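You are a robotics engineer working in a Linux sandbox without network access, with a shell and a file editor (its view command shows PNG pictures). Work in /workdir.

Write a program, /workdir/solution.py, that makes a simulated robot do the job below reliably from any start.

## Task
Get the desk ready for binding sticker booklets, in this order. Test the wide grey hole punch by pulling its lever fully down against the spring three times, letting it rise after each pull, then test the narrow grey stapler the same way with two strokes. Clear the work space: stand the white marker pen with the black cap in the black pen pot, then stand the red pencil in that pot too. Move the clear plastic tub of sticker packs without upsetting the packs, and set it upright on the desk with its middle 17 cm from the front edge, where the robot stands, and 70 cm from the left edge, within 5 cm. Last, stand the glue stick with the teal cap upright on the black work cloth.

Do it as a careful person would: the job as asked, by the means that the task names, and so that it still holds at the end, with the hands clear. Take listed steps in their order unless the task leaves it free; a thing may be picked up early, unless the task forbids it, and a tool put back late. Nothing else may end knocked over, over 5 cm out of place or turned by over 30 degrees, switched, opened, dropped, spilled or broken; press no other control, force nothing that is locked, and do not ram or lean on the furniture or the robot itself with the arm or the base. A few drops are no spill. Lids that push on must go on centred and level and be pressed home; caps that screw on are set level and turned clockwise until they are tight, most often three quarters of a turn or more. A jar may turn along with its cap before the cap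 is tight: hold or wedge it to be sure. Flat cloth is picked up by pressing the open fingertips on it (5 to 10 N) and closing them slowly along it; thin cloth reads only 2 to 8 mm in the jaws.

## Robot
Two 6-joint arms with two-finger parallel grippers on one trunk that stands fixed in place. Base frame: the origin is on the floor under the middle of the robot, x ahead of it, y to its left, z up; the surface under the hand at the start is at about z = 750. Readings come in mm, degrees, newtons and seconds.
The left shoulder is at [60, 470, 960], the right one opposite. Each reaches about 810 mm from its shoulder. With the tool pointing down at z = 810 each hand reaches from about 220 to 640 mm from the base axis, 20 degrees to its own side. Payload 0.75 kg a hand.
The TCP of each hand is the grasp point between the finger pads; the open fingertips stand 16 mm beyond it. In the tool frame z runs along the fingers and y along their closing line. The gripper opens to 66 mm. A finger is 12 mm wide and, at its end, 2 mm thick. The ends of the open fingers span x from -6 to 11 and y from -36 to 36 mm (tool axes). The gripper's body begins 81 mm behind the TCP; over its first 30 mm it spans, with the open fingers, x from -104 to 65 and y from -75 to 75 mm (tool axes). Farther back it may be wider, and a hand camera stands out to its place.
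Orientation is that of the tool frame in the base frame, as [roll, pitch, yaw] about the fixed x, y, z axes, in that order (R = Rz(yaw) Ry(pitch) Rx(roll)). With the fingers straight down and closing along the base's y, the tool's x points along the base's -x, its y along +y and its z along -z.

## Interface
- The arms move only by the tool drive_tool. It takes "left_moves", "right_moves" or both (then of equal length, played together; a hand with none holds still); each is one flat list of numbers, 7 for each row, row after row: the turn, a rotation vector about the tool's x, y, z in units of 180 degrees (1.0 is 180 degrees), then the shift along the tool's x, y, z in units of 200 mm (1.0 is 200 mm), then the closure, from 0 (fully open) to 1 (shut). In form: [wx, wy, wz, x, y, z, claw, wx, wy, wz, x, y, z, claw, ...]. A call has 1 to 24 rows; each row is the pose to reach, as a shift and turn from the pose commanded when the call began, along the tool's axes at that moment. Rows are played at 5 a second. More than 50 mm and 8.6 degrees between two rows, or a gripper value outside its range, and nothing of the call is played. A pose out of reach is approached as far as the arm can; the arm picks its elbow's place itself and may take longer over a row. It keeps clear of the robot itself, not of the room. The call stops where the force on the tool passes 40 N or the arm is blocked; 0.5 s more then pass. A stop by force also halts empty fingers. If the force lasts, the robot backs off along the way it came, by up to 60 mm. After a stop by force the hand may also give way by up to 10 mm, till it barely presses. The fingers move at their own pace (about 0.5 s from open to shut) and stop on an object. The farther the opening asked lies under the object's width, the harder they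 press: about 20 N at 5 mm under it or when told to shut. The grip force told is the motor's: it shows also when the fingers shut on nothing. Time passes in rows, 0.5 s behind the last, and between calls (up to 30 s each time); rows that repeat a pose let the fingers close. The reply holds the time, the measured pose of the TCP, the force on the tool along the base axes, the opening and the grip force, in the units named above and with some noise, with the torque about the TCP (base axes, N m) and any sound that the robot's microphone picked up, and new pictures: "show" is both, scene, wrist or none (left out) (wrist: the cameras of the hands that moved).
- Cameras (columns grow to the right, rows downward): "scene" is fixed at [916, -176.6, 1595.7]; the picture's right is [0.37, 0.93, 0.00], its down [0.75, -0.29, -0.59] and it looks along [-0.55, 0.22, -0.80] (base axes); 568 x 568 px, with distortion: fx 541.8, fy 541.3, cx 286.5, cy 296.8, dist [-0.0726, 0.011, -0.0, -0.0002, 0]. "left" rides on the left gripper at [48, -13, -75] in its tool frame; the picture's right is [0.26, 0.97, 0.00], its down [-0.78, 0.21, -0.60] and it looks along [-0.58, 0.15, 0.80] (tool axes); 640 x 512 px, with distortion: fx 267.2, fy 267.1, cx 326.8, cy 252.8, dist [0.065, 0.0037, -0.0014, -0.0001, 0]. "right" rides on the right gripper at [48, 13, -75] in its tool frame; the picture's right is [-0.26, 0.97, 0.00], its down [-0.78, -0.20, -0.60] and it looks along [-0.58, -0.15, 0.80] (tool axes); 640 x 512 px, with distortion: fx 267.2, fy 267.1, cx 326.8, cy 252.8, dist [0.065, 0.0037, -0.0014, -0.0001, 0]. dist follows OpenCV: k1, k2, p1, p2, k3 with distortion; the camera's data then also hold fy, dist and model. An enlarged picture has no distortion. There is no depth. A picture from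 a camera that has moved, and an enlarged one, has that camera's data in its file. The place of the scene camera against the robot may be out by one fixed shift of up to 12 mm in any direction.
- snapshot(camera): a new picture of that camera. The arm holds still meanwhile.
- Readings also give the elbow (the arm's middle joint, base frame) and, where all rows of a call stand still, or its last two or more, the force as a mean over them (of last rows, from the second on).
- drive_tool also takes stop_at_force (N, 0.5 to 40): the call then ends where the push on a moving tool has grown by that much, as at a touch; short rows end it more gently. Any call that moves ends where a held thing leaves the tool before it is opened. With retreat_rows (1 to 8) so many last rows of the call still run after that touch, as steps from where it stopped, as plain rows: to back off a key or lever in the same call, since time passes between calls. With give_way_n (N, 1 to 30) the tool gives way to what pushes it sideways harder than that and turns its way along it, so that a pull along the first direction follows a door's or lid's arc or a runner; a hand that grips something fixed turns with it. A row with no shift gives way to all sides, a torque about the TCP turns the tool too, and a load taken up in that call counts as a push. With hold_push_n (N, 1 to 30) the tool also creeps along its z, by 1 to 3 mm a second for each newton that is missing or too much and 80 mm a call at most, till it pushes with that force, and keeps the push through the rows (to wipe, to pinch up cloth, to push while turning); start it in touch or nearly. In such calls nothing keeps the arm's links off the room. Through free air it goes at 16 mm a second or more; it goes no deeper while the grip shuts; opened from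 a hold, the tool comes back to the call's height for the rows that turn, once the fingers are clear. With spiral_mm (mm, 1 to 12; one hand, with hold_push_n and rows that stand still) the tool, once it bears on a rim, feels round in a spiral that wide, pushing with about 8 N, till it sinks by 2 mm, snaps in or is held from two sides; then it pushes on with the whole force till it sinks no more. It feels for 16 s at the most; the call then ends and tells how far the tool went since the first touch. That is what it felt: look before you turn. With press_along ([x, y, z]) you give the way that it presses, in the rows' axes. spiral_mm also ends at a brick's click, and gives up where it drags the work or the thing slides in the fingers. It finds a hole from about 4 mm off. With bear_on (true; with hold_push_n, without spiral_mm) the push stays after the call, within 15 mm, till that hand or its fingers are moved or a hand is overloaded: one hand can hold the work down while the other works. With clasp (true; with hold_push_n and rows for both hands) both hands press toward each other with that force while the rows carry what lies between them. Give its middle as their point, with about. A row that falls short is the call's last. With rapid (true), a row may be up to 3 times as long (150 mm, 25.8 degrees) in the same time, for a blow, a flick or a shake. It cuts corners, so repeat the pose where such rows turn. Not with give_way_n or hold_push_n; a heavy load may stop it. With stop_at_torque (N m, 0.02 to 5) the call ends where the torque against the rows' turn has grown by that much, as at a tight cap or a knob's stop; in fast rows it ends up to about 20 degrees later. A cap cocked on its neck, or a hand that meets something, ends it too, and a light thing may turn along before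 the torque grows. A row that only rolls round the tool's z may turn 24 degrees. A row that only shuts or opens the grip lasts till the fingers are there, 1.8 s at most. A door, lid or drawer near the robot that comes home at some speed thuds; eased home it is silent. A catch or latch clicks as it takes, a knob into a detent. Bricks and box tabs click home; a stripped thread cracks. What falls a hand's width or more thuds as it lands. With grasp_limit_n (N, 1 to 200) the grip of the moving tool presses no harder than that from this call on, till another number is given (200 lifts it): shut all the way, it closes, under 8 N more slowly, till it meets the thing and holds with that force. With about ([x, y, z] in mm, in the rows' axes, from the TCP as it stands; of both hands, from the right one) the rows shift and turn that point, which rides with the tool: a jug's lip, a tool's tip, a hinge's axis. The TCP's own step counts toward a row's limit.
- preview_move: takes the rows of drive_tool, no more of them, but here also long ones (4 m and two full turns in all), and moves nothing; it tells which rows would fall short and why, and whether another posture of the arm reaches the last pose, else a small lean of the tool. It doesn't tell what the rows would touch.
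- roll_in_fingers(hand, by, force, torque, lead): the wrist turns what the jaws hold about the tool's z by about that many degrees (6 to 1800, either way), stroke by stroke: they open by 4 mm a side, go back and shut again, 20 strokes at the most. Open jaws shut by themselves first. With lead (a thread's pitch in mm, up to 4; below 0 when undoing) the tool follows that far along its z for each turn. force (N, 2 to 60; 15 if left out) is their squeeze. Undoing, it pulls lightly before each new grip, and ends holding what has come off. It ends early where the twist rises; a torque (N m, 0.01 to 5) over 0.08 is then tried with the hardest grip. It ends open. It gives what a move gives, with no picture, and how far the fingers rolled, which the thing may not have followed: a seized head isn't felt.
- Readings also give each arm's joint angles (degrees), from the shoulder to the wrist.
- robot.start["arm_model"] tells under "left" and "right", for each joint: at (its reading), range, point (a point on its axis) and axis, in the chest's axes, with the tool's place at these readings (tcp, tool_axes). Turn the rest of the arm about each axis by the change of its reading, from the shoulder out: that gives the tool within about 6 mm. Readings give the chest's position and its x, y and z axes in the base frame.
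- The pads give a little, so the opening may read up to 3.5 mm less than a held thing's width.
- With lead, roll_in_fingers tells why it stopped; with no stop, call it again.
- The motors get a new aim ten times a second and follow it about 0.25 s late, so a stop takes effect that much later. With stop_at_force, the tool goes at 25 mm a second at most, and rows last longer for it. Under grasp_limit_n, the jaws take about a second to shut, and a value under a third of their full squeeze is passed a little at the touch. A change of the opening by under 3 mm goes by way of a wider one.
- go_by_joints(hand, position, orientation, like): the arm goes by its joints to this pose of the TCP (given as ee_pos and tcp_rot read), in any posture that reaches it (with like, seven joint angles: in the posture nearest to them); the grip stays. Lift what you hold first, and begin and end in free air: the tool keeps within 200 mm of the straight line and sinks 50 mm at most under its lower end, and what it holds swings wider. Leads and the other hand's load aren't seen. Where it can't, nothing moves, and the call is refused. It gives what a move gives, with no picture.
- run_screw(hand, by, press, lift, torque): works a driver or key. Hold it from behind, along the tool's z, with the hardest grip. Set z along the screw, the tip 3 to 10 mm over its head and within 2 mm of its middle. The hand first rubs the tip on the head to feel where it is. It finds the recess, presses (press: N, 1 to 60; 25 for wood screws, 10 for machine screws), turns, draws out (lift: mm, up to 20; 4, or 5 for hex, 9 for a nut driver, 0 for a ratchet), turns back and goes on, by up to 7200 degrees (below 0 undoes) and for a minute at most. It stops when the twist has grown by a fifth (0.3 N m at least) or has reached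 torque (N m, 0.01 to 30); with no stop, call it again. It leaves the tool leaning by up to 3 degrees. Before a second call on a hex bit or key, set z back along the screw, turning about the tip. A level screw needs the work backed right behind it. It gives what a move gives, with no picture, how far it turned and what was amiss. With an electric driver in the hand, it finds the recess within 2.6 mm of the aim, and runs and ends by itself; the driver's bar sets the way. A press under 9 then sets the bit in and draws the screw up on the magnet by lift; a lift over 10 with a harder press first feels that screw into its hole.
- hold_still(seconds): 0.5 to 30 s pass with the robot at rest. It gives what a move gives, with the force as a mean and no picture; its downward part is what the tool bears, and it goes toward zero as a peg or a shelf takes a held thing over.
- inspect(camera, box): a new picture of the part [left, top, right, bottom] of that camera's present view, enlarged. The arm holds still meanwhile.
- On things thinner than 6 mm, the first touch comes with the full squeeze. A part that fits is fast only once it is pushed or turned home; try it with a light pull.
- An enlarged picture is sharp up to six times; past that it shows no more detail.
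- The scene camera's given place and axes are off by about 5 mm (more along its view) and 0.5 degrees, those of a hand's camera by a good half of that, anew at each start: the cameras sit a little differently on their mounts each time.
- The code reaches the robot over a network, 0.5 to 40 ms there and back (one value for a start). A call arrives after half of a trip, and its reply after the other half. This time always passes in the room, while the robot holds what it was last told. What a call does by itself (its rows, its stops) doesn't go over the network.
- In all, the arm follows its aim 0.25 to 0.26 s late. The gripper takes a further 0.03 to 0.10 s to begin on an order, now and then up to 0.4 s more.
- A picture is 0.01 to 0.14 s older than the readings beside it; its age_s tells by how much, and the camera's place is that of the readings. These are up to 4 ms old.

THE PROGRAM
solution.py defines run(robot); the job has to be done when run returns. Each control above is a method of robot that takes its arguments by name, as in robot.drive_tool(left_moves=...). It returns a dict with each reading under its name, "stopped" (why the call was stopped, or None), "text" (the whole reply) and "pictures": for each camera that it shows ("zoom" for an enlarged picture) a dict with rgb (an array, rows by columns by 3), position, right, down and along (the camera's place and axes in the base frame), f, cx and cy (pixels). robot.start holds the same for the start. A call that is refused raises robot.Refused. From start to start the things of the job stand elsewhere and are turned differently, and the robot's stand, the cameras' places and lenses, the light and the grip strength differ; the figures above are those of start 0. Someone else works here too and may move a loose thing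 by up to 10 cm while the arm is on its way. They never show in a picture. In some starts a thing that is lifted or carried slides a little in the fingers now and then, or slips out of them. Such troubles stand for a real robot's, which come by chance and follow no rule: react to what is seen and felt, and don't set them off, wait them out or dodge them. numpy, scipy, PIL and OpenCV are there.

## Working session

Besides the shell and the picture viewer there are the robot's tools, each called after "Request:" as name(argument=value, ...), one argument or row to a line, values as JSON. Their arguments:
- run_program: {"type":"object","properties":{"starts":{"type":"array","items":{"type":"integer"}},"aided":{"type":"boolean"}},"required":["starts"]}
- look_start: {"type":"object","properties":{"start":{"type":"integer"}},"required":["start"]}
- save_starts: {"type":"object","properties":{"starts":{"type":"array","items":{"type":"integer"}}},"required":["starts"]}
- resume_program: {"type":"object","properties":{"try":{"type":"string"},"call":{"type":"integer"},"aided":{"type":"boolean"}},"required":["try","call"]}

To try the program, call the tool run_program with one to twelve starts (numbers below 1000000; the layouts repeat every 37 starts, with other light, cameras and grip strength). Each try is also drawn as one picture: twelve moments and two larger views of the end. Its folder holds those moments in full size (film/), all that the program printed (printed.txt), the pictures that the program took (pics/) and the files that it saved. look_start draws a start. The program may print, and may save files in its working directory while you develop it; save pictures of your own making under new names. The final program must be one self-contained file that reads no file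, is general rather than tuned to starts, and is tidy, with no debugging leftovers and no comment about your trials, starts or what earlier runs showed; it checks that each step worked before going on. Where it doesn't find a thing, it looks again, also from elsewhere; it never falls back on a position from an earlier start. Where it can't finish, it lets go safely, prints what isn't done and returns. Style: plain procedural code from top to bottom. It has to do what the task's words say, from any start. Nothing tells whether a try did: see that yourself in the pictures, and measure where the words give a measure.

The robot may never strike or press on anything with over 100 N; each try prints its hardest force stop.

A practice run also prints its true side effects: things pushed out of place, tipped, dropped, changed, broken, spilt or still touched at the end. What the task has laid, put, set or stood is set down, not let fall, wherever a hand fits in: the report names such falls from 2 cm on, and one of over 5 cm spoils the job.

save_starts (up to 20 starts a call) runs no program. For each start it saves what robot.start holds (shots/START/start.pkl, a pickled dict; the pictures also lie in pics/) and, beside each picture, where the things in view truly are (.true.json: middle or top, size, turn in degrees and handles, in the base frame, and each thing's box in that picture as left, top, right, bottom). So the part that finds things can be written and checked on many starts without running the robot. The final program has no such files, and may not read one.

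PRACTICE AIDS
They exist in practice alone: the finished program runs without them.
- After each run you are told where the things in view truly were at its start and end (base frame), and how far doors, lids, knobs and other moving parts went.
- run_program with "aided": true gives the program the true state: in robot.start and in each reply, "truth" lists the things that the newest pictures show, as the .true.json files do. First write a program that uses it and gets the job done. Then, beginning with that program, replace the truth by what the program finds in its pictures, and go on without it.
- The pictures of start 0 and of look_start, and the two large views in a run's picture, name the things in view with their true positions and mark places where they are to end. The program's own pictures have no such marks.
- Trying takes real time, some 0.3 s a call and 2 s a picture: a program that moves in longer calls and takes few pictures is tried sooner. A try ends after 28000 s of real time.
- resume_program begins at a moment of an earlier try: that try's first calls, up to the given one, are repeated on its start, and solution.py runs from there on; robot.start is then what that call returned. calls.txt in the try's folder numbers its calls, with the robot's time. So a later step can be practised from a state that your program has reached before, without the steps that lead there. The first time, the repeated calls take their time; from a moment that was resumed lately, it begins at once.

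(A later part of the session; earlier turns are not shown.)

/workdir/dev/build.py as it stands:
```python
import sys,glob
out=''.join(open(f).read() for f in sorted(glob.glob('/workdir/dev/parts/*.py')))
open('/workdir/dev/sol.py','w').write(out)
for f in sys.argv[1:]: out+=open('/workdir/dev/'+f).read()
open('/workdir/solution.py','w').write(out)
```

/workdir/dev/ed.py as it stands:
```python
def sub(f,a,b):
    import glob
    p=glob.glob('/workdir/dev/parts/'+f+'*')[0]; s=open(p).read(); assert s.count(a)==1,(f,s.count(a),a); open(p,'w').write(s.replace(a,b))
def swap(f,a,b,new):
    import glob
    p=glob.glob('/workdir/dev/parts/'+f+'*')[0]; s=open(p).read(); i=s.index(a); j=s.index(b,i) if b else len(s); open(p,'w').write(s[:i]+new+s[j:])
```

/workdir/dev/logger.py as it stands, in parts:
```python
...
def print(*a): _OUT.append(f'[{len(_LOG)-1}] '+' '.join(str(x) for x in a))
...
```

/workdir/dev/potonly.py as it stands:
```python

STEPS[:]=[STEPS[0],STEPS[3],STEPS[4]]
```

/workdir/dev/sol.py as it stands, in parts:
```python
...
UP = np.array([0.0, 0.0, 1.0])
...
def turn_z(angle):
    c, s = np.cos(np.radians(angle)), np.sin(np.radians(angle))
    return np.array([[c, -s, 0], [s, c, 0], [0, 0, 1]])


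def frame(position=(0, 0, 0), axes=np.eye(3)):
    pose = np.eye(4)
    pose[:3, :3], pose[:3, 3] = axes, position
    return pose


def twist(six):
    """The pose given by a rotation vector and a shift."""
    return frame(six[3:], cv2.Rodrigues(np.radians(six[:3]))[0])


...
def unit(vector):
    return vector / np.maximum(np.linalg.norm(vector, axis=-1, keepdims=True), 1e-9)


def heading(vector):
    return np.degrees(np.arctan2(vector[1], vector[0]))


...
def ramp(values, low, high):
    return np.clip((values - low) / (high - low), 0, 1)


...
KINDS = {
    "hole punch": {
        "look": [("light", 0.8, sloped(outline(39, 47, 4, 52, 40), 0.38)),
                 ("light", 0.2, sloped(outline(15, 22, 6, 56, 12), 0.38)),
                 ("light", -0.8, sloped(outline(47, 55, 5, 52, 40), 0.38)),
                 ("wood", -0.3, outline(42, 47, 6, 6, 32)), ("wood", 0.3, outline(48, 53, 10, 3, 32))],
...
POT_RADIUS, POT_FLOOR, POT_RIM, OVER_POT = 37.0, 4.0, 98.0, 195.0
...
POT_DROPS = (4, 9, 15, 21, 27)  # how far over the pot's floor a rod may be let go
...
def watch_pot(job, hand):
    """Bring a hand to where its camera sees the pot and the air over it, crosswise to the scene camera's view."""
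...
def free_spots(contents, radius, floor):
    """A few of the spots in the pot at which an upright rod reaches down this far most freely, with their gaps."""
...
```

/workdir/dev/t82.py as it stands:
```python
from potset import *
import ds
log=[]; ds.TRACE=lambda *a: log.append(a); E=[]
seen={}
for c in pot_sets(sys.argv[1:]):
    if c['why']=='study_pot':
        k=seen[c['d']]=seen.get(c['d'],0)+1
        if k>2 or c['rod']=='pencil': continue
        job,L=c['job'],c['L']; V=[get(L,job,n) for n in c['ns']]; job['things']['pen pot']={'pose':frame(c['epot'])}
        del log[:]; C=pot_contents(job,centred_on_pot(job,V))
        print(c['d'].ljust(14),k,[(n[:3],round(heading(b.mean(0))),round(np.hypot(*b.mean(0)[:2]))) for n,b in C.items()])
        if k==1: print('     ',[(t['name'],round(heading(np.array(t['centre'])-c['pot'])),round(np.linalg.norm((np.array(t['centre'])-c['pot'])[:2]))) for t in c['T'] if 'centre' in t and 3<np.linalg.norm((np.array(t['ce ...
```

```bash
cd /workdir/dev; cat > /tmp/e.py <<'E'
from ed import sub,swap
sub('70','''def pen_in_pot(job, views, pen, taken):
    """Spheres along a pen that leans in the pot, and its fit. An azimuth well away from the taken ones is preferred."""''',
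'''def pen_in_pot(job, views, pen, others):
    """Spheres along a pen that leans in the pot, and its fit. A place that the other things leave free is preferred."""''')
sub('70','''    apart = np.abs((azimuths[:, None] - np.array(taken) + 180) % 360 - 180).min(1, initial=180)
    best = np.argmax(fits + ramp(apart, 0, 56))
''','''    crowding = sum(ramp(np.abs((azimuths - heading(balls.mean(0)) + 180) % 360 - 180), 58 if "pen" in name else 35, 0)
                   for name, balls in others.items() if name != "marker")
    best = np.argmax(fits - 1.5 * crowding)
''')
sub('70','''        taken = [heading(balls.mean(0)) for name, balls in contents.items() if name != "marker"]
        name, (balls, fit) = pen[0] + " pen", pen_in_pot(job, views, pen, taken)
''','''        name, (balls, fit) = pen[0] + " pen", pen_in_pot(job, views, pen, contents)
''')
E
PYTHONPATH=. python3 /tmp/e.py; python3 build.py potonly.py logger.py; python3 t82.py '047_*' '037_*' | grep -v '^    '; python3 t77.py '047_*' | grep -v ' at \|stage'
```

```text
037_start1004  1 [('red', -107, 15), ('yel', 138, 32), ('blu', 78, 28), ('red', 18, 28), ('gre', -39, 32), ('dar', -156, 28)]
037_start1004  2 [('red', -106, 15), ('yel', 138, 32), ('blu', 81, 28), ('red', 21, 28), ('gre', -36, 32), ('dar', -159, 28)]
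037_start1005  1 [('red', 83, 16), ('yel', -27, 32), ('blu', -87, 28), ('red', -153, 28), ('gre', 153, 32), ('dar', 36, 28)]
037_start1005  2 [('red', 80, 17), ('yel', -27, 32), ('blu', -87, 28), ('red', -153, 28), ('gre', 153, 32), ('dar', 36, 28)]
037_start1031  1 [('red', -149, 16), ('yel', 105, 32), ('blu', 45, 28), ('red', -18, 28), ('gre', -75, 32), ('dar', 162, 28)]
037_start1031  2 [('red', -148, 16), ('yel', 105, 32), ('blu', 45, 28), ('red', -18, 28), ('gre', -81, 32), ('dar', 162, 28)]
037_start143   1 [('red', -147, 16), ('yel', 105, 32), ('blu', 42, 28), ('red', -21, 28), ('gre', -75, 32), ('dar', 162, 28)]
037_start143   2 [('red', -155, 15), ('yel', 105, 32), ('blu', 42, 28), ('red', -21, 28), ('gre', -75, 32), ('dar', 162, 28)]
047_start1016  1 [('red', 128, 15), ('yel', 18, 32), ('blu', -45, 28), ('red', -105, 28), ('gre', -165, 32), ('dar', 93, 28)]
047_start1016  2 [('red', 124, 16), ('yel', 18, 32), ('blu', -42, 28), ('red', -108, 28), ('gre', -165, 32), ('dar', 87, 28)]
047_start112   1 [('red', 82, 17), ('yel', -21, 32), ('blu', -81, 28), ('red', -147, 28), ('gre', 153, 32), ('dar', 39, 28)]
047_start112   2 [('red', 76, 19), ('yel', -24, 32), ('blu', -81, 28), ('red', -141, 28), ('gre', 156, 32), ('dar', 36, 28)]
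047_start117   1 [('red', 76, 18), ('yel', -27, 32), ('blu', -87, 28), ('red', -150, 28), ('gre', 153, 32), ('dar', 33, 28)]
047_start117   2 [('red', 79, 16), ('yel', -27, 32), ('blu', -87, 28), ('red', -150, 28), ('gre', 153, 32), ('dar', 36, 28)]
047_start133   1 [('red', 137, 16), ('yel', 30, 32), ('blu', -27, 28), ('red', -87, 28), ('gre', -150, 32), ('dar', 90, 28)]
047_start133   2 [('red', 137, 16), ('yel', 30, 32), ('blu', -27, 28), ('red', -84, 28), ('gre', -147, 32), ('dar', 90, 28)]
047_start28    1 [('red', -178, 15), ('yel', 72, 32), ('blu', 9, 28), ('red', -51, 28), ('gre', -108, 32), ('dar', 129, 28)]
047_start28    2 [('red', -179, 16), ('yel', 72, 32), ('blu', 12, 28), ('red', -51, 28), ('gre', -108, 32), ('dar', 129, 28)]
047_start33    1 [('red', -101, 12), ('yel', 135, 32), ('blu', 78, 28), ('red', 15, 28), ('gre', -42, 32), ('dar', -159, 28)]
047_start33    2 [('red', -114, 17), ('yel', 135, 32), ('blu', 78, 28), ('red', 15, 28), ('gre', -42, 32), ('dar', -159, 28)]
== 047_start1016
119 entry 27@80 worth 39 floor 8 az -36
    [('mark', '10@-5'), ('penc', '32@16'), ('penc', '31@-161'), ('pen', '27@75'), ('pen', '28@-45'), ('pen', '28@-100'), ('mark', '17@130')]
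   142 bottom est [ 2. -1.  9.] F [2.5, -0.7, 5.0] true mid [2. 5.] tip z 12.0 yaw/tilt -98.0 92 pot [0. 0.]
   144 released est [32.] F [] true mid [4. 5.] tip z 4.0 yaw/tilt -95.0 92 pot [0. 0.]
== 047_start112
113 entry 30@53 worth 37 floor 8 az -60
118 entry 30@53 worth 36 floor 13 az -60
    [('mark', '9@-40'), ('penc', '31@157'), ('penc', '32@-21'), ('pen', '28@34'), ('pen', '28@-140'), ('pen', '28@-83'), ('mark', '17@90')]
   143 bottom est [-2. -2. 14.] F [-15.3, -3.7, 3.8] true mid [4. 5.] tip z 9.0 yaw/tilt -135.0 92 pot [2. 4.]
   145 released est [18.] F [] true mid [-6. 10.] tip z 3.0 yaw/tilt -72.0 100 pot [2. 4.]
== 047_start117
169 entry 27@-119 worth 30 floor 19 az -12
    [('mark', '8@-35'), ('penc', '31@153'), ('penc', '31@-28'), ('pen', '28@-146'), ('pen', '28@-90'), ('pen', '27@30'), ('mark', '17@83')]
   191 bottom est [ 1. -1. 19.] F [2.8, -2.2, 5.4] true mid [-2. -6.] tip z 20.0 yaw/tilt -120.0 91 pot [0. 0.]
   193 released est [29.] F [] true mid [-2. -5.] tip z 4.0 yaw/tilt -115.0 91 pot [0. 0.]
== 047_start133
121 entry 28@158 worth 39 floor 8 az -42
126 entry 28@158 worth 39 floor 8 az -48
    [('mark', '28@-117'), ('penc', '31@-147'), ('penc', '32@29'), ('pen', '28@87'), ('pen', '29@-88'), ('mark', '16@142'), ('pen', '28@-32')]
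144 entry 25@-176 worth 40 floor 8 az -42
147 entry 27@-170 worth 40 floor 8 az -42
    [('mark', '28@-117'), ('penc', '31@-147'), ('penc', '31@32'), ('pen', '28@87'), ('pen', '29@-88'), ('pen', '28@-32'), ('mark', '16@142')]
   164 bottom est [ 0. -2.  8.] F [4.8, 1.8, 5.6] true mid [-10.   0.] tip z 6.0 yaw/tilt -136.0 92 pot [-5.  1.]
   166 released est [18.] F [] true mid [-6. -8.] tip z 4.0 yaw/tilt -92.0 87 pot [-5.  1.]
== 047_start28
123 entry 28@-147 worth 40 floor 8 az 6
    [('mark', '6@-26'), ('penc', '32@-107'), ('penc', '31@71'), ('pen', '28@129'), ('pen', '29@-46'), ('pen', '28@10'), ('mark', '17@-176')]
   141 bottom est [-0. -2.  7.] F [3.4, -3.0, 5.2] true mid [-6. -8.] tip z 9.0 yaw/tilt -147.0 93 pot [-4. -3.]
   143 released est [33.] F [] true mid [-6. -8.] tip z 4.0 yaw/tilt -147.0 93 pot [-4. -3.]
== 047_start33
123 entry 27@-67 worth 40 floor 8 az 18
    [('mark', '3@56'), ('pen', '28@-163'), ('penc', '31@138'), ('penc', '31@-41'), ('mark', '17@-110'), ('pen', '27@75'), ('pen', '28@20')]
   126 released est [76.] F [] true mid [-170.  -88.] tip z -82.0 yaw/tilt -169.0 0 pot [0. 0.]
161 entry 28@-74 worth 40 floor 8 az 54
165 entry 27@-67 worth 40 floor 8 az 42
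    [('mark', '3@56'), ('penc', '31@-41'), ('penc', '31@138'), ('pen', '28@-163'), ('pen', '28@20'), ('pen', '27@75'), ('mark', '17@-110')]
   185 bottom est [-2.  0.  5.] F [-13.0, 9.1, 2.3] true mid [-2. -6.] tip z 4.0 yaw/tilt -64.0 92 pot [0. 0.]
   187 released est [23.] F [] true mid [ 8. 38.] tip z -8.0 yaw/tilt 74.0 59 pot [0. 0.]
```

```bash
cd /workdir/dev; cat > /tmp/e.py <<'E'
from ed import sub,swap
sub('70','58 if "pen" in name else 35','58 if "pen" in name else 46')
sub('70','''def free_spots(contents, radius, floor):
    """A few of the spots in the pot at which an upright rod reaches down this far most freely, with their gaps."""
    spots''','''def free_spots(contents, name, floor):
    """A few of the spots in the pot at which an upright rod reaches down this far most freely, with their gaps."""
    radius = KINDS[name]["radius"]
    spots''')
sub('70','to_wall > 2.5,','to_wall > KINDS[name]["wall_gap"],')
sub('70','''def plan_entry(''','''def lean_in_pot(name, entry):
    """How far a rod is to lean outward from a spot of the pot; it stays just clear of the rim."""
    return min(KINDS[name]["pot_lean"], heading([90, POT_RADIUS - KINDS[name]["radius"] - 1.5 - np.linalg.norm(entry)]))


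def plan_entry(''')
sub('70','''    hand, width, lean, options = grip["hand"], grip["width"], np.radians(KINDS[grip["name"]]["pot_lean"]), []
''','''    name, hand, width, options = grip["name"], grip["hand"], grip["width"], []
''')
sub('70','''    entries = [(*free, drop) for drop in POT_DROPS
               for free in free_spots(contents, width / 2, POT_FLOOR + min(drop, 15))]
''','''    entries = [(*free, drop) for drop in POT_DROPS for free in free_spots(contents, name, POT_FLOOR + min(drop, 15))]
''')
sub('70','''                outward = np.outer(lean * fingers[:, 2], [*unit(entry), 0])
''','''                lean = np.radians(lean_in_pot(name, entry))
                outward = np.outer(lean * fingers[:, 2], [*unit(entry), 0])
''')
sub('70','''    outward = frame(foot) @ twist(np.r_[np.cross(UP, unit(entry)) * KINDS[name]["pot_lean"], 0, 0, 0]) @ frame(-foot)''',
'''    outward = frame(foot) @ twist(np.r_[np.cross(UP, unit(entry)) * lean_in_pot(name, entry), 0, 0, 0]) @ frame(-foot)''')
sub('50','"pot_lean": 0.0, ','"pot_lean": 0.0, "wall_gap": 2.5, ')
sub('50','"pot_lean": 3.5, ','"pot_lean": 3.5, "wall_gap": 5.3, ')
sub('50','''# at its "insets" from either end, with the fingertips "tip_height" over the desk.
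''','''# at its "insets" from either end, with the fingertips "tip_height" over the desk. In the pot its foot stays
# "wall_gap" from the wall, and it leans outward by "pot_lean" at most.
''')
E
PYTHONPATH=. python3 /tmp/e.py; python3 build.py potonly.py logger.py; cat > t85.py <<'E'
from ds import *
import ds
for pot in [(524,351),(458,462),(673,359),(612,134),(552,153),(524,505),(760,450),(450,600),(600,30)]:
    out=[]
    for az in (-87,-50,0,20,40,60):
        p=np.r_[pot,750.]
        job={'things':{'pen pot':{'pose':frame(p)}},'last_view':{'scene':{'eye':frame(p+turn_z(az)@(500,0,800))}}}
        got=[]
        ds.travel=lambda job,hand,pose:got.append(pose); ds.open_fingers=ds.look=lambda *a:None
        watch_pot(job,'right'); v=got[0][:3,3]-p
        out.append('%d/%d sep%d'%(heading(v),np.hypot(*v[:2]),abs((heading(v)-az+90)%180-90)))
    print(pot,out)
E
python3 t85.py
```

```text
(524, 351) ['-139/380 sep52', '-119/380 sep69', '-119/380 sep60', '-104/380 sep55', '-94/420 sep45', '-94/420 sep25']
(458, 462) ['-133/460 sep46', '-113/380 sep63', '-113/380 sep66', '-103/400 sep56', '-93/460 sep46', '-93/460 sep26']
(673, 359) ['-141/440 sep54', '-126/400 sep76', '-121/400 sep58', '-106/480 sep53', '-106/480 sep33', '-146/480 sep26']
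(612, 134) ['-142/380 sep55', '-132/380 sep82', '-122/380 sep57', '-102/380 sep57', '-102/380 sep37', '-152/380 sep32']
(552, 153) ['-143/380 sep56', '-128/379 sep78', '-123/380 sep56', '-103/380 sep56', '-98/380 sep41', '-148/379 sep28']
(524, 505) ['-135/540 sep48', '-115/440 sep65', '-115/440 sep64', '-105/460 sep54', '-95/540 sep44', '-95/540 sep24']
(760, 450) ['-142/580 sep55', '-127/520 sep77', '-122/520 sep57', '-112/580 sep47', '-112/580 sep27', '-142/580 sep22']
(450, 600) ['-125/560 sep38', '-110/500 sep60', '-110/500 sep69', '-105/520 sep54', '-95/560 sep44', '-95/560 sep24']
(600, 30) ['-142/380 sep55', '-137/379 sep87', '-122/380 sep57', '-107/380 sep52', '-107/380 sep32', '-157/380 sep37']
```

Request:
run_program(
  starts=[1016,33,28,117,133,112],
  aided=true,
)

```text
start 1016: the program ran to its end; ended at 320 s after 144 calls; force stops 0; side effects: none; picture: runs/048_start1016/film.png
truly, at the start (base frame, mm): hole punch lever middle [330.0, -60.0, 808.0], turned to -0.0 degrees (shut 0.0, open 16.0); stapler arm middle [360.0, 119.0, 791.0], turned to -0.0 degrees (shut 0.0, open 9.0); marker pen middle [460.0, 192.0, 759.0], turned 69.0 degrees; pen pot top [618.0, 369.0, 754.0], turned -43.0 degrees; pencil middle [327.0, 397.0, 754.0], turned 110.0 degrees; sticker tub middle [639.0, 127.0, 783.0], turned -135.0 degrees; desk front strip top [275.0, 100.0, 750.0], turned -90.0 degrees; glue stick middle [380.0, -169.0, 798.0], turned 43.0 degrees; work cloth middle [567.0, -189.0, 751.0]; hole punch middle [340.0, -60.0, 769.0], turned -90.0 degrees; stapler middle [360.0, 120.0, 766.0], turned -90.0 degrees; pencil middle [588.0, 359.0, 839.0], turned 19.0 degrees; pen middle [613.0, 341.0, 825.0], turned 77.0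 degrees; marker pen middle [607.0, 382.0, 821.0], turned 63.0 degrees; pen middle [625.0, 396.0, 825.0], turned -107.0 degrees; pen middle [638.0, 349.0, 825.0], turned 139.0 degrees
truly, at the end (base frame, mm): hole punch lever middle [330.0, -60.0, 808.0], turned to -0.0 degrees (shut 0.0, open 16.0); stapler arm middle [360.0, 119.0, 791.0], turned to -0.0 degrees (shut 0.0, open 9.0); marker pen middle [624.0, 369.0, 821.0], turned -45.0 degrees; pen pot top [618.0, 369.0, 754.0], turned -43.0 degrees; pencil middle [640.0, 393.0, 840.0], turned -142.0 degrees; sticker tub middle [639.0, 127.0, 783.0], turned -135.0 degrees; desk front strip top [275.0, 100.0, 750.0], turned -90.0 degrees; glue stick middle [380.0, -169.0, 798.0], turned 43.0 degrees; work cloth middle [567.0, -189.0, 751.0]; letter sheet middle [530.0, -765.0, 750.0]
truly, parts that move: hole punch lever turns from 0 (shut) to 16 (open) degrees: -0 at the start, -0 to -0 on the way, -0 at the end; stapler arm turns from 0 (shut) to 9 (open) degrees: -0 at the start, -0 to -0 on the way, -0 at the end; pen case lid turns from 0 (shut) to 115 (open) degrees: -0 at the start, -0 to -0 on the way, -0 at the end; resin lamp switch slides from 0 (shut) to 12 (open) mm: 0 at the start, 0 to 0 on the way, 0 at the end

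start 33: the program ran to its end; ended at 330 s after 154 calls; force stops 0; side effects: none; picture: runs/048_start33/film.png
truly, at the start (base frame, mm): hole punch lever middle [330.0, -110.0, 808.0], turned to -0.0 degrees (shut 0.0, open 16.0); stapler arm middle [360.0, 69.0, 791.0], turned to -0.0 degrees (shut 0.0, open 9.0); marker pen middle [426.0, 80.0, 759.0], turned -110.0 degrees; pencil middle [365.0, 270.0, 754.0], turned -170.0 degrees; sticker tub middle [639.0, 77.0, 783.0], turned -135.0 degrees; desk front strip top [275.0, 50.0, 750.0], turned -90.0 degrees; glue stick middle [336.0, -208.0, 798.0], turned 138.0 degrees; work cloth middle [567.0, -239.0, 751.0]; hole punch middle [340.0, -110.0, 769.0], turned -90.0 degrees; stapler middle [360.0, 70.0, 766.0], turned -90.0 degrees; pen middle [516.0, 379.0, 825.0], turned 14.0 degrees; pencil middle [519.0, 408.0, 839.0], turned -41.0 degrees; pencil middle [567.0, 366.0, 839.0], turned 140.0 degrees; marker pen middle [537.0, 371.0, 821.0], turned -176.0 degrees; pen middle [550.0, 414.0, 825.0], turned -100.0 degrees; pen middle [570.0, 397.0, 825.0], turned -162.0 degrees
truly, at the end (base frame, mm): hole punch lever middle [330.0, -110.0, 808.0], turned to -0.0 degrees (shut 0.0, open 16.0); stapler arm middle [360.0, 69.0, 791.0], turned to -0.0 degrees (shut 0.0, open 9.0); marker pen middle [546.0, 391.0, 822.0], turned 3.0 degrees; pen pot top [543.0, 387.0, 754.0], turned 78.0 degrees; pencil middle [562.0, 397.0, 827.0], turned -108.0 degrees; sticker tub middle [639.0, 77.0, 783.0], turned -135.0 degrees; desk front strip top [275.0, 50.0, 750.0], turned -90.0 degrees; glue stick middle [336.0, -208.0, 798.0], turned 138.0 degrees; work cloth middle [567.0,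 -239.0, 751.0]; pencil middle [519.0, 408.0, 839.0], turned -41.0 degrees; pen middle [516.0, 379.0, 825.0], turned 14.0 degrees; pen middle [550.0, 414.0, 825.0], turned -100.0 degrees; marker pen middle [537.0, 371.0, 821.0], turned -176.0 degrees; pen middle [570.0, 397.0, 824.0], turned -163.0 degrees; index card middle [490.0, 840.0, 751.0], turned -87.0 degrees; letter sheet middle [530.0, -815.0, 750.0]
truly, parts that move: hole punch lever turns from 0 (shut) to 16 (open) degrees: -0 at the start, -0 to -0 on the way, -0 at the end; stapler arm turns from 0 (shut) to 9 (open) degrees: -0 at the start, -0 to -0 on the way, -0 at the end; pen case lid turns from 0 (shut) to 115 (open) degrees: -0 at the start, -0 to -0 on the way, -0 at the end; resin lamp switch slides from 0 (shut) to 12 (open) mm: 0 at the start, 0 to 0 on the way, 0 at the end

start 28: the program ran to its end; ended at 339 s after 155 calls; force stops 0; side effects: none; picture: runs/048_start28/film.png
truly, at the start (base frame, mm): hole punch lever middle [330.0, -310.0, 808.0], turned to -0.0 degrees (shut 0.0, open 16.0); stapler arm middle [360.0, -131.0, 791.0], turned to -0.0 degrees (shut 0.0, open 9.0); marker pen middle [474.0, -33.0, 759.0], turned 86.0 degrees; pencil middle [285.0, 37.0, 754.0], turned 92.0 degrees; sticker tub middle [639.0, -123.0, 783.0], turned -135.0 degrees; desk front strip top [275.0, -150.0, 750.0], turned -90.0 degrees; glue stick middle [342.0, -427.0, 798.0], turned 80.0 degrees; work cloth middle [567.0, -439.0, 751.0]; hole punch middle [340.0, -310.0, 769.0], turned -90.0 degrees; stapler middle [360.0, -130.0, 766.0], turned -90.0 degrees; pencil middle [543.0, 227.0, 839.0], turned 73.0 degrees; marker pen middle [536.0, 257.0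, 821.0], turned 118.0 degrees; pen middle [573.0, 237.0, 825.0], turned 131.0 degrees; pen middle [535.0, 280.0, 825.0], turned -53.0 degrees; pond sticker pack middle [610.0, -79.0, 769.0], turned -135.0 degrees; lilac sticker pack middle [610.0, -82.0, 768.0], turned -135.0 degrees
truly, at the end (base frame, mm): hole punch lever middle [330.0, -310.0, 808.0], turned to -0.0 degrees (shut 0.0, open 16.0); stapler arm middle [360.0, -131.0, 791.0], turned to -0.0 degrees (shut 0.0, open 9.0); marker pen middle [557.0, 263.0, 821.0], turned 4.0 degrees; pen pot top [553.0, 258.0, 754.0], turned 11.0 degrees; pencil middle [547.0, 290.0, 840.0], turned 108.0 degrees; sticker tub middle [639.0, -123.0, 783.0], turned -135.0 degrees; desk front strip top [275.0, -150.0, 750.0], turned -90.0 degrees; glue stick middle [342.0, -427.0, 798.0], turned 80.0 degrees; work cloth middle [567.0, -439.0, 751.0]; hole punch middle [340.0, -310.0, 769.0], turned -90.0 degrees
truly, parts that move: hole punch lever turns from 0 (shut) to 16 (open) degrees: -0 at the start, -0 to -0 on the way, -0 at the end; stapler arm turns from 0 (shut) to 9 (open) degrees: -0 at the start, -0 to -0 on the way, -0 at the end; pen case lid turns from 0 (shut) to 115 (open) degrees: -0 at the start, -0 to -0 on the way, -0 at the end

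start 117: the program ran to its end; ended at 410 s after 217 calls; force stops 0; side effects: none; picture: runs/048_start117/film.png
truly, at the start (base frame, mm): hole punch lever middle [330.0, -310.0, 808.0], turned to -0.0 degrees (shut 0.0, open 16.0); stapler arm middle [360.0, -131.0, 791.0], turned to -0.0 degrees (shut 0.0, open 9.0); marker pen middle [468.0, -88.0, 759.0], turned 81.0 degrees; pencil middle [318.0, 105.0, 754.0], turned 124.0 degrees; sticker tub middle [639.0, -123.0, 783.0], turned -135.0 degrees; desk front strip top [275.0, -150.0, 750.0], turned -90.0 degrees; glue stick middle [355.0, -410.0, 798.0], turned 153.0 degrees; work cloth middle [567.0, -439.0, 751.0]; stapler middle [360.0, -130.0, 766.0], turned -90.0 degrees; pencil middle [584.0, 148.0, 839.0], turned -26.0 degrees; pen middle [588.0, 118.0, 825.0], turned 32.0 degrees; pen middle [612.0, 106.0, 825.0], turned 94.0 degrees; hole punch middle [340.0, -310.0, 769.0], turned -90.0 degrees; marker pen middle [614.0, 151.0, 821.0], turned 19.0 degrees; pencil middle [640.0, 119.0, 839.0], turned 153.0 degrees; pen pot middle [612.0, 134.0, 799.0], turned -88.0 degrees
truly, at the end (base frame, mm): hole punch lever middle [330.0, -310.0, 808.0], turned to -0.0 degrees (shut 0.0, open 16.0); stapler arm middle [360.0, -131.0, 791.0], turned to -0.0 degrees (shut 0.0, open 9.0); marker pen middle [616.0, 130.0, 816.0], turned -10.0 degrees; pen pot top [612.0, 134.0, 754.0], turned -88.0 degrees; pencil middle [597.0, 105.0, 840.0], turned -117.0 degrees; sticker tub middle [639.0, -123.0, 783.0], turned -135.0 degrees; desk front strip top [275.0, -150.0, 750.0], turned -90.0 degrees; glue stick middle [355.0, -410.0, 798.0], turned 153.0 degrees; work cloth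 middle [567.0, -439.0, 751.0]; index card middle [490.0, 640.0, 751.0], turned -87.0 degrees; hole punch middle [340.0, -310.0, 769.0], turned -90.0 degrees; index card middle [610.0, 640.0, 751.0], turned -90.0 degrees
truly, parts that move: hole punch lever turns from 0 (shut) to 16 (open) degrees: -0 at the start, -0 to -0 on the way, -0 at the end; stapler arm turns from 0 (shut) to 9 (open) degrees: -0 at the start, -0 to -0 on the way, -0 at the end; pen case lid turns from 0 (shut) to 115 (open) degrees: -0 at the start, -0 to -0 on the way, -0 at the end

start 133: the program ran to its end; ended at 323 s after 145 calls; force stops 0; side effects: none; picture: runs/048_start133/film.png
truly, at the start (base frame, mm): hole punch lever middle [330.0, -110.0, 808.0], turned to -0.0 degrees (shut 0.0, open 16.0); stapler arm middle [360.0, 69.0, 791.0], turned to -0.0 degrees (shut 0.0, open 9.0); marker pen middle [422.0, 169.0, 759.0], turned 87.0 degrees; pen pot top [585.0, 340.0, 754.0], turned -30.0 degrees; pencil middle [287.0, 230.0, 754.0], turned 17.0 degrees; sticker tub middle [639.0, 77.0, 783.0], turned -135.0 degrees; desk front strip top [275.0, 50.0, 750.0], turned -90.0 degrees; glue stick middle [388.0, -242.0, 798.0], turned 133.0 degrees; work cloth middle [567.0, -239.0, 751.0]; hole punch middle [340.0, -110.0, 769.0], turned -90.0 degrees; stapler middle [360.0, 70.0, 766.0], turned -90.0 degrees; pencil middle [558.0, 323.0, 839.0], turned 32.0 degrees; pen middle [586.0, 311.0, 825.0], turned 90.0 degrees; marker pen middle [572.0, 350.0, 821.0], turned 77.0 degrees; pen middle [609.0, 325.0, 825.0], turned 152.0 degrees; pen middle [586.0, 368.0, 825.0], turned -94.0 degrees
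truly, at the end (base frame, mm): hole punch lever middle [330.0, -110.0, 808.0], turned to -0.0 degrees (shut 0.0, open 16.0); stapler arm middle [360.0, 69.0, 791.0], turned to -0.0 degrees (shut 0.0, open 9.0); marker pen middle [591.0, 338.0, 821.0], turned -31.0 degrees; pen pot top [585.0, 340.0, 754.0], turned -30.0 degrees; pencil middle [601.0, 368.0, 840.0], turned 78.0 degrees; sticker tub middle [639.0, 77.0, 783.0], turned -135.0 degrees; desk front strip top [275.0, 50.0, 750.0], turned -90.0 degrees; glue stick middle [388.0, -242.0, 798.0], turned 133.0 degrees; work cloth middle [567.0, -239.0, 751.0]; letter sheet middle [530.0, -815.0, 750.0]
truly, parts that move: hole punch lever turns from 0 (shut) to 16 (open) degrees: -0 at the start, -0 to -0 on the way, -0 at the end; stapler arm turns from 0 (shut) to 9 (open) degrees: -0 at the start, -0 to -0 on the way, -0 at the end; pen case lid turns from 0 (shut) to 115 (open) degrees: -0 at the start, -0 to -0 on the way, -0 at the end; resin lamp switch slides from 0 (shut) to 12 (open) mm: 0 at the start, 0 to 0 on the way, 0 at the end

start 112: the program ran to its end; ended at 315 s after 153 calls; force stops 0; side effects: none; picture: runs/048_start112/film.png
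truly, at the start (base frame, mm): hole punch lever middle [330.0, -110.0, 808.0], turned to -0.0 degrees (shut 0.0, open 16.0); stapler arm middle [360.0, 69.0, 791.0], turned to -0.0 degrees (shut 0.0, open 9.0); marker pen middle [438.0, 181.0, 759.0], turned 87.0 degrees; pen pot top [591.0, 324.0, 754.0], turned -83.0 degrees; pencil middle [342.0, 354.0, 754.0], turned -176.0 degrees; sticker tub middle [639.0, 77.0, 783.0], turned -135.0 degrees; desk front strip top [275.0, 50.0, 750.0], turned -90.0 degrees; glue stick middle [363.0, -256.0, 798.0], turned -128.0 degrees; work cloth middle [567.0, -239.0, 751.0]; hole punch middle [340.0, -110.0, 769.0], turned -90.0 degrees; stapler middle [360.0, 70.0, 766.0], turned -90.0 degrees; pencil middle [562.0, 336.0, 839.0], turned -21.0 degrees; pen middle [569.0, 306.0, 825.0], turned 37.0 degrees; pen middle [594.0, 296.0, 825.0], turned 99.0 degrees; pencil middle [621.0, 312.0, 839.0], turned 158.0 degrees; marker pen middle [591.0, 341.0, 821.0], turned 23.0 degrees
truly, at the end (base frame, mm): hole punch lever middle [330.0, -110.0, 808.0], turned to -0.0 degrees (shut 0.0, open 16.0); stapler arm middle [360.0, 69.0, 791.0], turned to -0.0 degrees (shut 0.0, open 9.0); marker pen middle [597.0, 317.0, 821.0], turned -26.0 degrees; pen pot top [591.0, 324.0, 754.0], turned -83.0 degrees; pencil middle [613.0, 301.0, 840.0], turned 129.0 degrees; sticker tub middle [639.0, 77.0, 783.0], turned -135.0 degrees; desk front strip top [275.0, 50.0, 750.0], turned -90.0 degrees; glue stick middle [363.0, -256.0, 798.0], turned -128.0 degrees; work cloth middle [567.0, -239.0, 751.0]; index card middle [490.0, 840.0, 751.0], turned -87.0 degrees; letter sheet middle [530.0, -815.0, 750.0]
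truly, parts that move: hole punch lever turns from 0 (shut) to 16 (open) degrees: -0 at the start, -0 to -0 on the way, -0 at the end; stapler arm turns from 0 (shut) to 9 (open) degrees: -0 at the start, -0 to -0 on the way, -0 at the end; pen case lid turns from 0 (shut) to 115 (open) degrees: -0 at the start, -0 to -0 on the way, -0 at the end; resin lamp switch slides from 0 (shut) to 12 (open) mm: 0 at the start, 0 to 0 on the way, 0 at the end
```

```bash
cd /workdir/dev; python3 t77.py '048_*' | grep -v 'stage'; cat ../runs/048_start33/printed.txt | head; grep -h "Trouble\|not show" ../runs/048_*/printed.txt
```

```text
== 048_start1016
115 entry 27@45 worth 39 floor 8 az -36
    [('mark', '6@0'), ('penc', '32@16'), ('penc', '31@-161'), ('pen', '27@75'), ('pen', '28@-45'), ('pen', '28@-100'), ('mark', '17@130')]
   126 at est [-1. -0. -1.] F [-14.9, 1.8, -2.6] true mid [0. 2.] tip z 153.0 yaw/tilt -47.0 90 pot [0. 0.]
   129 at est [-1.  0. -0.] F [2.9, -0.5, 5.1] true mid [0. 2.] tip z 127.0 yaw/tilt -171.0 90 pot [0. 0.]
   132 at est [ 0. -1. -0.] F [3.7, 0.5, 5.8] true mid [0. 2.] tip z 99.0 yaw/tilt -41.0 91 pot [0. 0.]
   135 bottom est [-3. -0.  4.] F [-17.4, -2.0, -0.4] true mid [2. 4.] tip z 5.0 yaw/tilt -142.0 89 pot [0. 0.]
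   137 released est [26.] F [] true mid [2. 4.] tip z 4.0 yaw/tilt -142.0 89 pot [0. 0.]
== 048_start112
115 entry 27@-45 worth 40 floor 8 az 12
    [('mark', '9@-49'), ('penc', '32@-21'), ('penc', '31@157'), ('pen', '28@-83'), ('pen', '28@-140'), ('pen', '28@34'), ('mark', '17@90')]
   131 at est [-1. -1. -3.] F [3.0, -3.1, -5.8] true mid [-0. -0.] tip z 157.0 yaw/tilt -115.0 89 pot [0. 0.]
   135 at est [-1. -2.  2.] F [14.4, -10.4, -1.8] true mid [-2. -2.] tip z 134.0 yaw/tilt -102.0 90 pot [0. 0.]
   140 at est [-1. -2. -0.] F [-0.4, -0.1, -7.7] true mid [-0. -2.] tip z 104.0 yaw/tilt -167.0 90 pot [0. 0.]
   143 bottom est [0. 0. 8.] F [-12.8, 7.8, 2.8] true mid [ 2. -4.] tip z 15.0 yaw/tilt 129.0 88 pot [0. 0.]
   145 released est [14.] F [] true mid [ 2. -4.] tip z 4.0 yaw/tilt 129.0 88 pot [0. 0.]
== 048_start117
167 entry 12@0 worth 27 floor 19 az -18
    [('mark', '9@-57'), ('penc', '31@153'), ('penc', '31@-28'), ('pen', '27@30'), ('pen', '28@-146'), ('pen', '28@-90'), ('mark', '17@83')]
   179 at est [-1. -0. -1.] F [6.1, -5.6, -5.3] true mid [-2. -2.] tip z 150.0 yaw/tilt 51.0 90 pot [0. 0.]
   183 at est [22. -6.  0.] F [-4.3, 1.6, 5.4] true mid [ 7. -5.] tip z 125.0 yaw/tilt 166.0 99 pot [0. 0.]
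186 entry 26@-116 worth 25 floor 13 az -18
    [('mark', '5@-45'), ('penc', '31@155'), ('penc', '30@-36'), ('pen', '28@-143'), ('pen', '28@-90'), ('pen', '27@30'), ('mark', '19@86')]
   195 at est [ 1. -1. -1.] F [21.7, -17.9, 5.4] true mid [-1. -2.] tip z 152.0 yaw/tilt 30.0 90 pot [0. 0.]
   200 at est [-0. -1. -1.] F [5.6, -4.9, 6.0] true mid [-1. -2.] tip z 125.0 yaw/tilt -98.0 90 pot [0. 0.]
   204 at est [-0.  1. -0.] F [1.8, -3.3, 6.5] true mid [-1. -1.] tip z 97.0 yaw/tilt -67.0 90 pot [0. 0.]
   207 bottom est [-0. -1. 12.] F [0.3, -0.1, 5.6] true mid [-3. -6.] tip z 12.0 yaw/tilt -118.0 91 pot [0. 0.]
   209 released est [23.] F [] true mid [-3. -5.] tip z 4.0 yaw/tilt -117.0 91 pot [0. 0.]
== 048_start133
109 entry 27@-176 worth 33 floor 8 az -54
117 entry 25@54 worth 33 floor 19 az -42
    [('mark', '6@-18'), ('penc', '32@29'), ('penc', '31@-147'), ('pen', '28@87'), ('pen', '28@-32'), ('pen', '29@-88'), ('mark', '16@142')]
   126 at est [ 0. -1.  2.] F [5.6, 0.5, -4.0] true mid [ 1. -1.] tip z 153.0 yaw/tilt 69.0 90 pot [0. 0.]
   130 at est [ 0.  0. -1.] F [-7.2, 0.8, 0.3] true mid [ 0. -1.] tip z 124.0 yaw/tilt -111.0 90 pot [0. 0.]
   133 at est [0. 1. 3.] F [4.0, 0.2, 6.0] true mid [0. 1.] tip z 96.0 yaw/tilt -90.0 90 pot [0. 0.]
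   136 bottom est [-1. -2. 17.] F [-16.9, -1.8, 0.4] true mid [2. 2.] tip z 12.0 yaw/tilt 56.0 89 pot [0. 0.]
   138 released est [22.] F [] true mid [1. 7.] tip z 4.0 yaw/tilt 78.0 91 pot [0. 0.]
== 048_start28
123 entry 27@99 worth 39 floor 13 az 12
    [('mark', '6@51'), ('penc', '31@71'), ('penc', '32@-107'), ('pen', '28@129'), ('pen', '28@10'), ('pen', '29@-46'), ('mark', '17@-176')]
   135 at est [-0. -2. -1.] F [13.7, -11.5, 2.7] true mid [-2. -1.] tip z 151.0 yaw/tilt 153.0 91 pot [0. 0.]
   139 at est [0. 1. 0.] F [3.7, -2.2, 6.7] true mid [-0.  0.] tip z 125.0 yaw/tilt -168.0 90 pot [0. 0.]
   142 at est [-1. -1. -2.] F [3.3, -1.6, 6.4] true mid [-2. -1.] tip z 96.0 yaw/tilt 171.0 90 pot [0. 0.]
   145 bottom est [ 0. -1. 13.] F [3.7, -3.5, 4.7] true mid [-0.  3.] tip z 13.0 yaw/tilt 106.0 90 pot [0. 0.]
   147 released est [21.] F [] true mid [-2.  5.] tip z 4.0 yaw/tilt 108.0 90 pot [0. 0.]
== 048_start33
114 entry 27@-9 worth 40 floor 8 az -72
122 entry 27@-67 worth 40 floor 8 az 18
    [('mark', '5@36'), ('penc', '31@-41'), ('penc', '31@138'), ('pen', '28@-163'), ('pen', '28@20'), ('pen', '27@75'), ('mark', '17@-110')]
   131 at est [ 1.  1. -3.] F [-4.6, 0.5, 1.7] true mid [-0.  0.] tip z 157.0 yaw/tilt -68.0 90 pot [0. 0.]
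   134 at est [-1. -1. -1.] F [1.5, -1.2, 6.6] true mid [-2. -0.] tip z 131.0 yaw/tilt -102.0 90 pot [0. 0.]
   141 at est [ 1.  0. -0.] F [-7.8, 3.2, 1.4] true mid [ 0. -0.] tip z 105.0 yaw/tilt -58.0 90 pot [0. 0.]
   144 bottom est [ 0. -1.  8.] F [-7.3, 5.0, 3.9] true mid [ 2. -4.] tip z 14.0 yaw/tilt 134.0 88 pot [0. 0.]
   146 released est [15.] F [] true mid [ 8. 36.] tip z -9.0 yaw/tilt -108.0 88 pot [0. 0.]
```

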